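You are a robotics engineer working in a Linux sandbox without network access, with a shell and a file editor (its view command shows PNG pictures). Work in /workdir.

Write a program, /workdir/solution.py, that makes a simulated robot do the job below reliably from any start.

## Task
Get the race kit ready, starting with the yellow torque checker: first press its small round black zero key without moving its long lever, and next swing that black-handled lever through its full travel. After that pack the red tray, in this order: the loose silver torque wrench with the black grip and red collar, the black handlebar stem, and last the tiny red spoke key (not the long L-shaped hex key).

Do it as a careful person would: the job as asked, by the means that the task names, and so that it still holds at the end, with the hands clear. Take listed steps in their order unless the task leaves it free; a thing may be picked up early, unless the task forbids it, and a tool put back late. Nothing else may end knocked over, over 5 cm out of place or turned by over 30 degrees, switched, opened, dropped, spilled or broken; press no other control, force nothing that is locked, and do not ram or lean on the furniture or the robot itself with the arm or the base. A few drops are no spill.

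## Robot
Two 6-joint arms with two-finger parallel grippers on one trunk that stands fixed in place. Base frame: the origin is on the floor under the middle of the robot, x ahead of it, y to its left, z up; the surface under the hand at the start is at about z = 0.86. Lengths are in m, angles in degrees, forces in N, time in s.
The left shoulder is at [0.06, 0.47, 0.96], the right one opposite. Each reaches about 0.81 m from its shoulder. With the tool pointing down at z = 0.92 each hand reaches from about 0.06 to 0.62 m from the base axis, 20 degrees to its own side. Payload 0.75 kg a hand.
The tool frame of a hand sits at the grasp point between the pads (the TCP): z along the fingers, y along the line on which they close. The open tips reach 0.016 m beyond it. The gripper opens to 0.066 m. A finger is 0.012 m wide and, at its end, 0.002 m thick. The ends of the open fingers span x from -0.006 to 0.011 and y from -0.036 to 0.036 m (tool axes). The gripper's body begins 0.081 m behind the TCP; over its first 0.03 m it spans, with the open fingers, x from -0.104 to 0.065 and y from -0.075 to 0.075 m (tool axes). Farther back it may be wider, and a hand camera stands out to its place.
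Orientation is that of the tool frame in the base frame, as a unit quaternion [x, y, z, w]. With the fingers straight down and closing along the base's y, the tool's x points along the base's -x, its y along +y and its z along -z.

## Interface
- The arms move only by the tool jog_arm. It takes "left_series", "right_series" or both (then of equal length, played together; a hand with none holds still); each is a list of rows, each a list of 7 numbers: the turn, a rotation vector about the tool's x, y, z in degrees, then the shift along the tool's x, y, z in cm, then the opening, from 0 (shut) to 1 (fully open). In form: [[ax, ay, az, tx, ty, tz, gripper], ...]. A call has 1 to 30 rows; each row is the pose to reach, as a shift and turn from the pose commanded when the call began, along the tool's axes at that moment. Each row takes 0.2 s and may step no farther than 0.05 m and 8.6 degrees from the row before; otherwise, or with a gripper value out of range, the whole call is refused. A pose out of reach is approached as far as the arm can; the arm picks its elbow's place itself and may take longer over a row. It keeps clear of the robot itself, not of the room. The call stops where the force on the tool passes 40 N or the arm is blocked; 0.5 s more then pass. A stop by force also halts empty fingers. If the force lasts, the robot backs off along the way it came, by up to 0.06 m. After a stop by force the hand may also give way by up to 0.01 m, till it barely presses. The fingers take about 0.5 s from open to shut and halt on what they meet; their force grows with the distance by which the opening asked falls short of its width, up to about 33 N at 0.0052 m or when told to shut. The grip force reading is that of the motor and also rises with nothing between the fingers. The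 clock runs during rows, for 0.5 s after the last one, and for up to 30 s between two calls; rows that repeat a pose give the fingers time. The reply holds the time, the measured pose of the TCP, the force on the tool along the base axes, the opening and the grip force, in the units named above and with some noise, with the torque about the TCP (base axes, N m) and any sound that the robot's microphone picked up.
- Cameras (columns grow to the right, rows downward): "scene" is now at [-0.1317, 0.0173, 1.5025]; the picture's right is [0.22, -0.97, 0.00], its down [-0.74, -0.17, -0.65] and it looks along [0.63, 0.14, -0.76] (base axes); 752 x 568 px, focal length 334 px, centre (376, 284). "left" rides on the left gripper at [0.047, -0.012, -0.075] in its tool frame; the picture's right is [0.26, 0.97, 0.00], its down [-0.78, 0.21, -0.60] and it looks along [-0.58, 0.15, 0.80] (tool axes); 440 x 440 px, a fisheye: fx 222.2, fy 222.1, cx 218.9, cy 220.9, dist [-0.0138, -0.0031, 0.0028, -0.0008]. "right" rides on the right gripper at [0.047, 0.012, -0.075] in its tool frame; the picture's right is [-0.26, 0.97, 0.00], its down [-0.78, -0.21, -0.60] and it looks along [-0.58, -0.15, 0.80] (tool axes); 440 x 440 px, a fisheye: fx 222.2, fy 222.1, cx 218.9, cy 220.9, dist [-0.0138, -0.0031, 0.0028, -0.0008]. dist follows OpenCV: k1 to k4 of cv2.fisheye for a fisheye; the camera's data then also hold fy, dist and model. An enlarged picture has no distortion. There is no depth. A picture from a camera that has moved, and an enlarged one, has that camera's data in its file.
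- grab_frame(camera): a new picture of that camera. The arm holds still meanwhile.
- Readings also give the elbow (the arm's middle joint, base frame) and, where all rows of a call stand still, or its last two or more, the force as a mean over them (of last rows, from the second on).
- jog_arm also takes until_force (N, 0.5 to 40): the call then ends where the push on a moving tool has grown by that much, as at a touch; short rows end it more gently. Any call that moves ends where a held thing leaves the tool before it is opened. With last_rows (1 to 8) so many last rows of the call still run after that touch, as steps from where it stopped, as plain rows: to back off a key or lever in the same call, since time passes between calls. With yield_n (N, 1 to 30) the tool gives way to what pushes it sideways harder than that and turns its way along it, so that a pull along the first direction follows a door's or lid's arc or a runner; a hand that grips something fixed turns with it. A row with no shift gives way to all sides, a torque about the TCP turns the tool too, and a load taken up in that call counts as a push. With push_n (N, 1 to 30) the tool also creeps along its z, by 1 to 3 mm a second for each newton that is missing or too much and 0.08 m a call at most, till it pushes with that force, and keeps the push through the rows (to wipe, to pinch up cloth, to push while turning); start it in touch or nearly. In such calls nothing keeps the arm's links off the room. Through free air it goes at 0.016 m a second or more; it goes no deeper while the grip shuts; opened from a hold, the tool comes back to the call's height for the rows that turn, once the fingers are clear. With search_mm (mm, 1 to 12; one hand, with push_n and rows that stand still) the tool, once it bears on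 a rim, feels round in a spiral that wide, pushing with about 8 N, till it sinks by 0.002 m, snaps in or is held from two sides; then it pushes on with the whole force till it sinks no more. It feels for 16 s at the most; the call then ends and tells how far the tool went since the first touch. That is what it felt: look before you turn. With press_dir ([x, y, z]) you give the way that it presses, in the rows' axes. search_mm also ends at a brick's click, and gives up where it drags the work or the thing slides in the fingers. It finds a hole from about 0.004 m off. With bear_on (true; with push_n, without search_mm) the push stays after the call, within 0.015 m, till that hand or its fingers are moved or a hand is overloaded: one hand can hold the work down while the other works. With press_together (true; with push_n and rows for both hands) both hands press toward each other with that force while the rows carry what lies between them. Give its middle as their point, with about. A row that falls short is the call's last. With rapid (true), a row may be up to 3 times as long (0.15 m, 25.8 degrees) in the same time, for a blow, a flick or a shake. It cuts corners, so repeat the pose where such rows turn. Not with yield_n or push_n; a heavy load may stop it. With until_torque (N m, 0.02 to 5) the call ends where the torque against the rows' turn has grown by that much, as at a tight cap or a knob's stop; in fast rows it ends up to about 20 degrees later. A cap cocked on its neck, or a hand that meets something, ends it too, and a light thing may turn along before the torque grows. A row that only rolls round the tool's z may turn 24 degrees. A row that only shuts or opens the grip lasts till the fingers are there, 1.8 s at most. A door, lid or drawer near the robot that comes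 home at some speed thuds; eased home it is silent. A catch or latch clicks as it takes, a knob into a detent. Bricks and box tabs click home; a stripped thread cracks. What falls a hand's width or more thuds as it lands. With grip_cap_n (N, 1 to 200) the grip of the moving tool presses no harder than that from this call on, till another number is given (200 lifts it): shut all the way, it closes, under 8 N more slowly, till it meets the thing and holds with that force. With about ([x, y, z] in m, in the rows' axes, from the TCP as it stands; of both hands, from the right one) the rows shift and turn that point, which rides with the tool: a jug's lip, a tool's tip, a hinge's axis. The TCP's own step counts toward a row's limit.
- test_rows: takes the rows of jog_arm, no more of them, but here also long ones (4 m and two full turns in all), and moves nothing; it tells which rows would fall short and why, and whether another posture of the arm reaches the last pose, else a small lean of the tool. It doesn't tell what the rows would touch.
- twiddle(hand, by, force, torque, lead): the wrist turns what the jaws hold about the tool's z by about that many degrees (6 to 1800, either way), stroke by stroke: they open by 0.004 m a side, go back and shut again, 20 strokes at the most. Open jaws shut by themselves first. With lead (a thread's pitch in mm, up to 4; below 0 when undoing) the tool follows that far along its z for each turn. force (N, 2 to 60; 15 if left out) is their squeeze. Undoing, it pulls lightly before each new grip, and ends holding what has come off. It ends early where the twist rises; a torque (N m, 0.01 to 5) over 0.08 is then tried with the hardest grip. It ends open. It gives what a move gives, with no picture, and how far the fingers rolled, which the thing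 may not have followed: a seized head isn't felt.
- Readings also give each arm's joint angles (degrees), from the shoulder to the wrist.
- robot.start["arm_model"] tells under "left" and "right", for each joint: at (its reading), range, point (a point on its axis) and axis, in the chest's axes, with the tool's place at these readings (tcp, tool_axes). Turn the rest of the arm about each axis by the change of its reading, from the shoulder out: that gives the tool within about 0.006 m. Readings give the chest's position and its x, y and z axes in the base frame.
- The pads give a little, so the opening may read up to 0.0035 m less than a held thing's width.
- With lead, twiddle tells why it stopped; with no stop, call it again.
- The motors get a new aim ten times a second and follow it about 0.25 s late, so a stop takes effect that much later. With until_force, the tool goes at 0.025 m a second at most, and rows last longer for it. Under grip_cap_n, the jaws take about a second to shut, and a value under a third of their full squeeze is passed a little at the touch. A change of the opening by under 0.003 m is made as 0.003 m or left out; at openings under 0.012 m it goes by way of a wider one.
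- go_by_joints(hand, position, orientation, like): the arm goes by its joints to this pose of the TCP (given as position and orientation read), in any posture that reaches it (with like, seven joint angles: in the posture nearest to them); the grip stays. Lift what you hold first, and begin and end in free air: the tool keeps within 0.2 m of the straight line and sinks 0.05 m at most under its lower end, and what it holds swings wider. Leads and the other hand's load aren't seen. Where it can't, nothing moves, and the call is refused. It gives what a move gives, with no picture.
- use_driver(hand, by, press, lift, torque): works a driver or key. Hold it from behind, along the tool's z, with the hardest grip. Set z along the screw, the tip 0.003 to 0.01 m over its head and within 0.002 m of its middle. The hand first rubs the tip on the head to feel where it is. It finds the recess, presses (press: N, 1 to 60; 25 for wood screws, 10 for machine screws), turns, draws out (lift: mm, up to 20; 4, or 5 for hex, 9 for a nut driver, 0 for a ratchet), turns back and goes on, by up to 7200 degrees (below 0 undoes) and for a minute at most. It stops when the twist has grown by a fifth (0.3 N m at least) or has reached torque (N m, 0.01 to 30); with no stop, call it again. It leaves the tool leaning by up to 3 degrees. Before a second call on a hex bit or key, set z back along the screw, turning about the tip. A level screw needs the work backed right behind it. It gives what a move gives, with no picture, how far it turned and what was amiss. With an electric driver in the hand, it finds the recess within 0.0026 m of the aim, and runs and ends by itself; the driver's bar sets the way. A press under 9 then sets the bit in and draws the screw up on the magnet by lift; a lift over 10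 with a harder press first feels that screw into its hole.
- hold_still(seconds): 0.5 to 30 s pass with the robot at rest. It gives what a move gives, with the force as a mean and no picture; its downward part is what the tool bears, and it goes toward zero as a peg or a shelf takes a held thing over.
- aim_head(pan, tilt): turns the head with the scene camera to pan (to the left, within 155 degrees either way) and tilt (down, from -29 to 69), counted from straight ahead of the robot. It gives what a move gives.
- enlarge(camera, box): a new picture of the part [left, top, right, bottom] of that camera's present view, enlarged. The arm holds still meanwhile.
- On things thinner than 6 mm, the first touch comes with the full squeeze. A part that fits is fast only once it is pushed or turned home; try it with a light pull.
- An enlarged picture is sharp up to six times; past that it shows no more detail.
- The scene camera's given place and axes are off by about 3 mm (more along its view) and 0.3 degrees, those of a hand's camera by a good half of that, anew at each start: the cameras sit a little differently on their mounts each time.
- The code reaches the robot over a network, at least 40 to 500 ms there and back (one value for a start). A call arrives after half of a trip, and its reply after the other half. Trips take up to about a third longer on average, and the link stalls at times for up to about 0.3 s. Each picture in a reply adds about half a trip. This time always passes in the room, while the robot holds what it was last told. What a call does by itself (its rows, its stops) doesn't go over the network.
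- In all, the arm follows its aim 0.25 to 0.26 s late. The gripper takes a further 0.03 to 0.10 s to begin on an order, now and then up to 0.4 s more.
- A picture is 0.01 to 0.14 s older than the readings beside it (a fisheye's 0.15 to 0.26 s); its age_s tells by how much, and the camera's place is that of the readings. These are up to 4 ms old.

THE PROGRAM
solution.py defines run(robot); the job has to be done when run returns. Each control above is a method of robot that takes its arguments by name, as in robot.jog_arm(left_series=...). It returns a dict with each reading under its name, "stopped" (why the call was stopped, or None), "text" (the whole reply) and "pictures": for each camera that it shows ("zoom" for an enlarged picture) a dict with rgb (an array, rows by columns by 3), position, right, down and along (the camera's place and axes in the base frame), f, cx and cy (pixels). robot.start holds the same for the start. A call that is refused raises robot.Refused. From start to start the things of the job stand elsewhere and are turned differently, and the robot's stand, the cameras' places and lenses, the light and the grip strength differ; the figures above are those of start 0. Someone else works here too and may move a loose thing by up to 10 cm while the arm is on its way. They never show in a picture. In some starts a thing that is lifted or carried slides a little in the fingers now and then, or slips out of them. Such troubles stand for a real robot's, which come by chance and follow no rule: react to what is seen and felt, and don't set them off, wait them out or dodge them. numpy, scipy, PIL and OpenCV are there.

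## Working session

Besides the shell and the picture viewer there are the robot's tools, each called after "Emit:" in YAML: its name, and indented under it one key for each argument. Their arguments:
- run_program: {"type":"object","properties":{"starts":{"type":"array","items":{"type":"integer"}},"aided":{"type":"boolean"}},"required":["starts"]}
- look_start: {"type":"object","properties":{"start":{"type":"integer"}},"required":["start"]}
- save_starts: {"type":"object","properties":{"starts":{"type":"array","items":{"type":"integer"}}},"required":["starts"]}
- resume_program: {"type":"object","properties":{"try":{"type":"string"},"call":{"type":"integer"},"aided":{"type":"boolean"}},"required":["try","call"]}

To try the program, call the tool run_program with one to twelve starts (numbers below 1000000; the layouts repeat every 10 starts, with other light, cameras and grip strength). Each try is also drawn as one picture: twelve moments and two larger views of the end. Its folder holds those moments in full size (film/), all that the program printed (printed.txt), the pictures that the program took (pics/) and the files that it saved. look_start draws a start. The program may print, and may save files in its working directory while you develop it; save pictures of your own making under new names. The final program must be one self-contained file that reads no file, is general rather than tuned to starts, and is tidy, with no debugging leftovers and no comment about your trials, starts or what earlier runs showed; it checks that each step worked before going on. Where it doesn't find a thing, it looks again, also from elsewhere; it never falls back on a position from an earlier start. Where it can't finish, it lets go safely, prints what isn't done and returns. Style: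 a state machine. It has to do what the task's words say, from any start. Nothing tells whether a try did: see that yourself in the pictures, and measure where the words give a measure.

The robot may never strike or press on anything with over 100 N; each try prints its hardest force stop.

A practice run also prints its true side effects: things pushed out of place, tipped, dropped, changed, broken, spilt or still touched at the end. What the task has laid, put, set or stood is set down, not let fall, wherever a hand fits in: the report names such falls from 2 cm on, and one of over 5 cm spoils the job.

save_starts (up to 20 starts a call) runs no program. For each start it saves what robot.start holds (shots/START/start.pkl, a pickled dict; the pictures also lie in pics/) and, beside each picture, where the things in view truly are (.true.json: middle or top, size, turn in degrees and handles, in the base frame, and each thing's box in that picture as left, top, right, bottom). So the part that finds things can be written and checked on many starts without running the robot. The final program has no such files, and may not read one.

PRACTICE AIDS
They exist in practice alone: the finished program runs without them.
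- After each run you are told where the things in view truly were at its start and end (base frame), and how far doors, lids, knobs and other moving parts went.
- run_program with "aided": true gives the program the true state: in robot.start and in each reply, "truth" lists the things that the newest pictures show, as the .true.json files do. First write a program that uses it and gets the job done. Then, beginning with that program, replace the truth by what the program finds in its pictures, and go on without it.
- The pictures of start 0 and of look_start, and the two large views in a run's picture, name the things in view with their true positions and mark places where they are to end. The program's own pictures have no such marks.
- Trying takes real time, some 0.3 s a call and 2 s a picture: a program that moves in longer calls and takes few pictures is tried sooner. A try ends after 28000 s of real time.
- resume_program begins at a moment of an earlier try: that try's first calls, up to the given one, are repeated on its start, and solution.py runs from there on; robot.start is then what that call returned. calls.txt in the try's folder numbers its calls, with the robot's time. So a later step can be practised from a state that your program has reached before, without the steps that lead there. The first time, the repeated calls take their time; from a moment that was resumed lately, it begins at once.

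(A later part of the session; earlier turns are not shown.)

```bash
cd /workdir; wc -l src/*.py; ls runs | tail -20
```

```text
  180 src/10_geometry.py
  196 src/20_camera.py
  380 src/30_things.py
  366 src/40_plan.py
  186 src/50_arm.py
  447 src/60_job.py
 1755 total
014_start60
014_start61
014_start62
014_start65
014_start69
014_start78
015_start63
015_start64
015_start66
015_start67
015_start69
015_start78
016_start64
017_start67
018_start80
018_start81
018_start82
018_start83
018_start85
018_start88
```

```bash
cd /workdir; cat src/60_job.py
```

```text
# ---------------------------------------------------------------- the job

THINGS = (CHECKER_AT_REST, TRAY, WRENCH, STEM, SPOKE_KEY)
LEVER_TRAVEL = rad(30)
LEVER_HOLD = frame([0, -0.238, 0.085], pointing_down(rad(90), rad(27), rad(-30)))
EMPTY_GAP = 0.0075
TOO_TIGHT = 35
MOST_ROUNDS = 10


class State(Enum):
    PREPARE = auto()
    SURVEY = auto()
    CALIBRATE = auto()
    SEARCH = auto()
    DECIDE = auto()
    PRESS_ZERO = auto()
    SWING_LEVER = auto()
    APPROACH = auto()
    SHOVE = auto()
    GRASP = auto()
    INSPECT = auto()
    CARRY = auto()
    SET_DOWN = auto()
    RECOVER = auto()
    FINISH = auto()
    DONE = auto()


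class Job:
    """The state machine. Each state is a method that returns the next state, or raises Trouble."""

    AFTER_TROUBLE = {State.PREPARE: State.FINISH, State.RECOVER: State.FINISH, State.FINISH: State.DONE}

    def __init__(self, robot):
        self.robot = robot
        self.arms = [Arm(robot, hand) for hand in HANDS]
        self.scene = self.grain_map = None
        self.places, self.last_places, self.close_ups = {}, {}, {}
        self.zeroed = self.swung = False
        self.packed = {}
        self.item = self.plan = self.held = None
        self.failed_grasps = []
        self.rounds = self.most_done = 0

    def run(self):
        state = State.PREPARE
        while state is not State.DONE:
            try:
                state = getattr(self, state.name.lower())()
            except (Trouble, self.robot.Refused, ValueError, cv2.error) as trouble:
                print(f"{state.name.lower()}: {trouble}")
                state = self.AFTER_TROUBLE.get(state, State.RECOVER)
        undone = [step for step, done in self.checklist() if not done]
        print("Not done: " + "; ".join(undone) if undone else "The race kit is ready.")

    def checklist(self):
        return ([("press the zero key", self.zeroed), ("swing the lever", self.swung)]
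                + [(f"pack the {item.shape.name}", item.shape in self.packed) for item in ITEMS])

    # ------------------------------------------------------------ seeing

    def others(self, *left_out):
        return [(shape, pose) for shape, pose in self.places.items() if shape not in left_out]

    def space(self, *left_out):
        return Space(self.others(*left_out), self.grain_map, self.scene.eye)

    def in_tray(self, shape, pose):
        return lies_flat(pose) and over_tray(self.places[TRAY], apply(pose, shape.outline), -0.006).all()

    def enlarged(self, points, margin=0.0):
        """An enlargement by the head camera of where some points appear."""
        pixels = self.scene.project(np.vstack([np.array(points) - margin, np.array(points) + margin]))
        corners = np.clip([pixels.min(0), pixels.max(0)], 0, np.array(self.scene.rgb.shape[1::-1]) - 1)
        return Camera(self.robot.enlarge(camera="scene", box=[int(v) for v in corners.ravel()])["pictures"]["zoom"])

    def from_head(self, cameras):
        return Sight(cameras, in_the_way=[piece for arm in self.arms for piece in arm.silhouette])

    def locate(self, shape, sight, middle, half):
        """Look for a thing within a rectangle, and note its place if it is there. Of two like matches,
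        the likelier is the one that has stayed where it was, or that lies flat. If a hand camera did
        not find it there, that close-up tells whether it is propped up on something."""
        others, close_up = self.others(shape), self.close_ups.pop(shape, None)
        last = None if close_up else self.last_places.get(shape)

        def at_rest(match):
            for _ in range(0 if shape in (CHECKER_AT_REST, TRAY) else 3):
                resting = settled(shape, match.pose, others, self.grain_map)
                if np.linalg.norm(offset(match.pose, resting)) > 0.001:
                    match = fit(shape, resting, [sight], others)
            return match

        def likelihood(match):
            stayed = last is not None and np.linalg.norm(offset(last, match.pose)[:2]) < 0.02
            on_bench = match.pose[0, 3] > self.grain_map.front
            return (match.merit() + 0.15 * stayed + 0.1 * lies_flat(match.pose)) * on_bench

        matches = find(shape, sight, others, middle, half)
        if last is not None:
            matches.append(fit(shape, last, [sight], others))
        match = max(map(at_rest, matches), key=likelihood)
        if shape in (WRENCH, STEM) and likelihood(match) < 0.85:
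            raised = [pose for each in matches for pose in propped(shape, each.pose, sight.eye)[1:]]
            match = max(match, *(at_rest(fit(shape, pose, [sight], others)) for pose in raised), key=likelihood)
        if shape in (WRENCH, STEM) and close_up:
            in_depth = fit_in_depth(shape, match.pose, [sight, close_up], others)
            if in_depth.merit() > 1.1 * GOOD_MATCH and not lies_flat(in_depth.pose):
                match = in_depth
        if shape is SPOKE_KEY:
            match = confirm_key(match, sight, others)
        if match.merit() > GOOD_MATCH:
            self.places[shape] = match.pose
        return match.merit() > GOOD_MATCH

    def sighted(self, shape, arm, point):
        """How far from its known place the hand camera sees a point of a thing. That is the error
        of the hand, unless it is so large that the thing must have been moved."""
        known, sight = self.places[shape], arm.look(self.grain_map)
        if shape is SPOKE_KEY and self.in_tray(shape, known):
            match = find_slit(sight, self.others(shape), known, 0.02)
        else:
            match = fit(shape, known, [sight], self.others(shape))
        change = frame(match.pose[:3, 3] - known[:3, 3]) if shape is SPOKE_KEY else match.pose @ inverse(known)
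        shift = spot(change, point) - point
        if match.merit() < 0.8 * GOOD_MATCH or np.linalg.norm(shift) > 0.018 or abs(heading(change)) > rad(8):
            self.close_ups[shape] = sight
            raise Trouble(f"the {shape.name} is not where it was")
        return shift

    def lever_angle(self, guess):
        """How far the lever has swung, as the head camera sees it past the hand."""
        checker = self.places[CHECKER_AT_REST]
        guessed = checker @ lying(0, 0, -guess, 0)
        sight = self.from_head([self.enlarged(apply(guessed, LEVER.corners), 0.03)])
        match = fit(LEVER, guessed, [sight], [(CHECKER, checker)], (5,), checker)
        return -heading(inverse(checker) @ match.pose) if match.merit() > 0.6 * GOOD_MATCH else 0.0

    def follow_tray(self, sight):
        """Make sure of the tray's place. If it has been moved, so has what is in it or is meant for it."""
        before = self.places[TRAY]
        load = [(self.item.shape, self.plan.arm.pose @ self.held)]
        match = fit(TRAY, before, [sight], self.others(TRAY, self.item.shape) + load)
        if match.quality < 0.75:
            match = max(match, *find(TRAY, sight, self.others(TRAY, self.item.shape) + load, before[:3, 3], 0.13), key=Match.merit)
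        if match.merit() < 0.8 * GOOD_MATCH:
            raise Trouble("the tray is not to be seen")
        change = lying(*match.pose[:2, 3], heading(before) + wrapped(heading(match.pose) - heading(before), np.pi)) @ inverse(before)
        if np.linalg.norm(apply(change @ before, TRAY.corners) - apply(before, TRAY.corners), axis=1).max() > 0.004:
            for shape in (TRAY, *self.packed):
                self.places[shape] = change @ self.places[shape]
            self.plan.goal = change @ self.plan.goal

    # ------------------------------------------------------------ moving

    def go(self, arm, goal):
        """Travel to a pose over the known things. A stop lets the arm sink, so it then rises and tries higher."""
        loaded = self.held is not None and arm is self.plan.arm
        outline = np.vstack([Gripper(arm.gap).outline] + ([apply(self.held, self.item.shape.outline)] if loaded else []))
        space = self.grain_map and self.space(*([self.item.shape] if loaded else []))
        level = min(arm.pose[2, 3], goal[2, 3])
        for step, rise in ((0.03, 0.0), (0.03, 0.015), (0.015, 0.03), (0.015, 0.05)):
            path = route(arm.linkage, arm.pose, goal, outline, space, rise) if space else arm.linkage.arc(arm.pose, goal, rise)
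            arrived = arm.follow(paced(path, step), relax=True)
            if loaded:
                self.check_hold()
            arm.rise(goal[2, 3] if arrived else level + 0.01)
            if arrived:
                return
        raise Trouble(f"the {arm.hand} arm does not get through")

    def park(self, arm):
        goal = frame([0.22, 0.5 * arm.side, 1.12], pointing_down(0))
        if np.linalg.norm(offset(arm.pose, goal)[:3]) > 0.04:
            self.go(arm, goal)

    def nearer_arm(self, point):
        return min(self.arms, key=lambda arm: np.linalg.norm(point - arm.linkage.shoulder))

    def check_hold(self):
        if self.plan.arm.gap < EMPTY_GAP:
            self.held, self.plan.arm.load = None, 0.0
            raise Trouble(f"the {self.item.shape.name} is not in the fingers")

    def let_go(self, arm, gap):
        """Open the fingers without pushing, and draw them back and up."""
        arm.load = 0.0
        arm.ease()
        arm.grip(max(gap, arm.gap + 0.010))
        clear = shifted(arm.pose, -0.025 * arm.pose[:3, 2])
        arm.follow(straight(arm.pose, clear, 0.01) + straight(clear, shifted(clear, 0.06 * UP), 0.015), relax=True)
        arm.rise(clear[2, 3] + 0.06)

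    # ------------------------------------------------------------ states: finding out

    def prepare(self):
        self.robot.aim_head(pan=0, tilt=48)
        self.scene = Camera(self.robot.grab_frame(camera="scene")["pictures"]["scene"])
        return State.SURVEY

    def survey(self):
        """With both hands out of the way, find everything with the head camera."""
        self.rounds += 1
        if self.rounds > MOST_ROUNDS:
            return State.FINISH
        for arm in self.arms:
            self.park(arm)
        tiles = [self.enlarged([[x, y + dy, BENCH] for x in (0.18, 0.78) for dy in (-0.18, 0.18)]) for y in (0, -0.33, 0.33)]
        sight, self.grain_map = self.from_head(tiles), GrainMap(tiles)
        self.last_places, self.places = self.places, {}
        for shape in THINGS:
            self.locate(shape, sight, (self.grain_map.front + 0.235, 0.0), (0.21, 0.52))
        return State.CALIBRATE

    def calibrate(self):
        """Show each hand camera the bench until the hand's true pose is known."""
        for arm in self.arms:
            for pose in vantage_points(arm, self.grain_map):
                if arm.calibration.views < 3:
                    self.go(arm, pose)
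                    arm.look(self.grain_map)
            self.park(arm)
            if arm.calibration.views < 2:
                raise Trouble(f"the {arm.hand} hand cannot find itself over the bench")
        return State.SEARCH

    def search(self):
        """Look from above with the hand cameras for whatever the head camera did not find."""
        for arm in self.arms:
            for x, y in ((0.30, 0.30), (0.46, 0.22), (0.54, 0.06), (0.34, 0.05)):
                missing = [shape for shape in THINGS if shape not in self.places]
                if missing:
                    self.go(arm, arm.linkage.within_reach(facing(arm, x, y * arm.side, BENCH + 0.17, rad(25)), 0.03))
                    sight = arm.look(self.grain_map)
                    for shape in missing:
                        self.locate(shape, sight, arm.pose[:3, 3], 0.18)
            self.park(arm)
        return State.DECIDE

    def decide(self):
        """Check what is packed and pick the next step. What was set down in the tray and is seen
        nowhere else is hidden there; what has slipped into it stays, if it cannot be laid anew."""
        for shape in (CHECKER_AT_REST, TRAY):
            if shape not in self.places:
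                raise Trouble(f"the {shape.name} is not to be seen")
        for shape in list(self.packed):
            if not self.in_tray(shape, self.places.setdefault(shape, self.packed[shape])):
                del self.packed[shape]
        if self.item and self.rounds > 3 and self.item.shape in self.places and self.in_tray(self.item.shape, self.places[self.item.shape]):
            self.packed[self.item.shape] = self.places[self.item.shape]
        done = sum(done for _, done in self.checklist())
        if done > self.most_done:
            self.most_done, self.rounds, self.failed_grasps = done, 0, []
        if not self.zeroed:
            return State.PRESS_ZERO
        if not self.swung:
            return State.SWING_LEVER
        self.item = next((item for item in ITEMS if item.shape not in self.packed), None)
        return State.APPROACH if self.item else State.FINISH

    # ------------------------------------------------------------ states: the torque checker

    def press_zero(self):
        """Press the zero key with shut fingers that lean away from the lever, until it has clicked."""
        top = spot(self.places[CHECKER_AT_REST], ZERO_KEY.middle) + 0.005 * UP
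        arm = self.nearer_arm(top)
        axes = self.places[CHECKER_AT_REST][:3, :3] @ pointing_down(rad(-40 * arm.side), rad(28))
        touch = frame(top - axes @ [FINGER_MIDDLE, 0, FINGER_TIP], axes)
        arm.grip(0)
        self.go(arm, shifted(touch, 0.06 * UP))
        touch = shifted(touch, self.sighted(CHECKER_AT_REST, arm, top))
        for height in (0.035, 0.018, 0.008):
            arm.move(shifted(touch, height * UP))
        light, pushes_since_click = arm.force[2], 0
        for _ in range(14):
            went = arm.move(shifted(arm.pose, -0.003 * UP))
            self.zeroed |= "click" in arm.reply.get("heard", "")
            pushes_since_click += self.zeroed
            if not went or pushes_since_click > 2 or arm.force[2] - light > 28:
                break
        arm.move(shifted(touch, 0.06 * UP), relax=True)
        if not self.zeroed:
            raise Trouble("the zero key did not click")
        return State.DECIDE

    def swing_lever(self):
        """Take the sprung lever by its handle, draw it round to its stop and ease it back."""
        checker = self.places[CHECKER_AT_REST]
        hold = checker @ LEVER_HOLD
        arm = self.nearer_arm(hold[:3, 3])

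        def turned():
            x, y, _ = spot(inverse(checker), arm.pose[:3, 3])
            return np.arctan2(-x, -y)

        def draw(step, give_way=True):
            """Carry the hand round the pivot, giving way to forces along the lever and upright."""
            pose = arm.pose
            along = (pose[:3, 3] - checker[:3, 3]) * [1, 1, 0]
            along /= np.linalg.norm(along)
            give = give_way * (0.0002 * (arm.force @ along) * along + 0.0004 * arm.force[2] * UP)
            arm.follow([checker @ lying(0, 0, -step * share, 0) @ inverse(checker) @ shifted(pose, give * share)
                        for share in (0.25, 0.5, 0.75, 1)])

        self.go(arm, shifted(hold, -0.07 * hold[:3, 2]))
        arm.grip(FULL_GAP)
        arm.look(self.grain_map)
        for distance in (0.03, 0.01, 0):
            arm.move(shifted(hold, -distance * hold[:3, 2]))
        arm.grip(0)
        if not 0.015 < arm.gap < 0.028:
            raise Trouble("the lever's handle is not in the fingers")
        for _ in range(12):
            if turned() < LEVER_TRAVEL - rad(5):
                draw(rad(3.5))
        angle, stalls = self.lever_angle(turned()), 0
        for _ in range(12):
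            short = angle < LEVER_TRAVEL - rad(2.5)
            draw(rad(1.5 if short else 0.7), give_way=short or arm.stopped)
            before, angle = angle, max(angle, self.lever_angle(turned()))
            stalls = stalls + 1 if angle < before + rad(0.2) else 0
            self.swung = angle > LEVER_TRAVEL - rad(1)
            if arm.gap < 0.015 or self.swung and (stalls > 1 or arm.stopped):
                break
        for _ in range(14):
            if turned() > rad(0.7) and arm.gap > 0.015:
                draw(-min(turned(), rad(4)))
        arm.grip(FULL_GAP)
        arm.move(shifted(arm.pose, -0.07 * arm.pose[:3, 2]), relax=True)
        if not self.swung:
            raise Trouble(f"the lever went only {np.degrees(angle):.0f} degrees")
        return State.SURVEY

    # ------------------------------------------------------------ states: packing

    def approach(self):
        """Choose arm, grip and goal for the next thing, and go over it."""
        shape = self.item.shape
        if shape not in self.places:
            raise Trouble(f"the {shape.name} is not to be seen")
        self.plan = plan_move(self.item, self.places[shape], self.arms, self.space(shape), self.failed_grasps)
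        if self.plan is None or self.plan.cost > TOO_TIGHT and self.rounds < 5:
            return State.SHOVE
        self.plan.arm.grip(self.plan.opening)
        self.go(self.plan.arm, shifted(self.plan.tool, self.plan.way_in))
        return State.GRASP

    def shove(self):
        """Push a thing that is hemmed in out into the open."""
        shape = self.item.shape
        arm, start, end = plan_shove(self.item, self.places[shape], self.arms, self.space(shape))
        arm.grip(0)
        self.go(arm, shifted(start, HOVER * UP))
        error = self.sighted(shape, arm, self.places[shape][:3, 3])
        if arm.descend(shifted(start, error)) < 0.007:
            arm.move(shifted(end, error))
        return State.RECOVER

    def grasp(self):
        """Close in on the thing, looking again on the way, then take and lift it."""
        plan, arm, shape = self.plan, self.plan.arm, self.item.shape
        self.failed_grasps.append(plan.tool)
        for share in (0.5, 0.0):
            tool = shifted(plan.tool, self.sighted(shape, arm, plan.tool[:3, 3]))
            if arm.descend(shifted(tool, share * plan.way_in), plan.way_in, 0.0 if share else 0.006) > 0.007:
                raise Trouble(f"the fingers do not get round the {shape.name}")
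        arm.ease()
        arm.grip(0)
        self.check_hold()
        self.held = shifted(inverse(plan.grip), spot(inverse(arm.pose), tool[:3, 3]) * [1, 0, 1])
        plan.tool, arm.load = tool, self.item.weight
        arm.move(shifted(tool, plan.way_out), relax=True)
        self.check_hold()
        arm.rise(tool[2, 3] + HOVER)
        self.failed_grasps.pop()
        return State.INSPECT

    def inspect(self):
        """See how the thing sits in the fingers, where the tray is and where the thing can go."""
        plan, arm, shape = self.plan, self.plan.arm, self.item.shape
        plan.inspections += 1
        if plan.inspections > 8 or len(plan.blocked) > 2:
            raise Trouble(f"the {shape.name} does not come to rest where it should")
        near = arm.look(self.grain_map)
        self.check_hold()
        points = apply(arm.pose @ self.held, shape.corners)
        around_tray = np.empty((0, 3)) if plan.relay else apply(self.places[TRAY], 1.4 * TRAY.corners)
        far = self.from_head([self.enlarged(np.vstack([points, around_tray]), 0.03)])
        if not plan.relay:
            self.follow_tray(far)
        match = fit(shape, arm.pose @ self.held, [near, far], self.others(shape), (0, 2, 4), arm.pose)
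        if match.merit() > 0.8 * GOOD_MATCH:
            self.held = inverse(arm.pose) @ match.pose
        elif shape is not SPOKE_KEY:
            raise Trouble(f"the {shape.name} has shifted too far in the fingers")
        plan.goal, plan.put = plan_goal(self.item, plan, self.held, self.space(shape))
        away = offset(arm.pose, plan.put)
        return State.SET_DOWN if np.linalg.norm(away[:2]) < 0.012 and np.linalg.norm(away[3:]) < rad(6) else State.CARRY

    def carry(self):
        plan = self.plan
        hanging = plan.goal[2, 3] - apply(plan.put @ self.held, self.item.shape.corners)[:, 2].min()
        self.go(plan.arm, shifted(plan.put, (HOVER + hanging) * UP))
        return State.INSPECT

    def set_down(self):
        """Lower the thing till it rests. Let go if that is at the height of its floor, else lift it again."""
        plan, arm, shape = self.plan, self.plan.arm, self.item.shape
        height = arm.descend(shifted(plan.put, -0.012 * UP), wary=0.018) - 0.012
        self.check_hold()
        if height > 0.009:
            plan.blocked.append(plan.goal)
            arm.move(shifted(plan.put, HOVER * UP), relax=True)
            arm.rise(plan.put[2, 3] + HOVER)
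            return State.INSPECT
        self.places[shape], self.held = plan.goal, None
        if not plan.relay:
            self.packed[shape] = plan.goal
        self.let_go(arm, self.item.release)
        return State.SURVEY

    # ------------------------------------------------------------ states: ending

    def recover(self):
        """Put back what is still held, and draw the hands out from among the things."""
        if self.held is not None:
            with suppress(Trouble):
                self.go(self.plan.arm, shifted(self.plan.tool, self.plan.way_out))
        if self.held is not None:
            self.plan.arm.descend(shifted(self.plan.tool, -0.16 * self.plan.way_out), self.plan.way_out, 0.018)
            self.held = None
        for arm in self.arms:
            if arm.pose[2, 3] < BENCH + 0.12:
                self.let_go(arm, arm.gap)
        return State.SURVEY

    def finish(self):
        for arm in self.arms:
            self.park(arm)
        return State.DONE


def run(robot):
    Job(robot).run()
```

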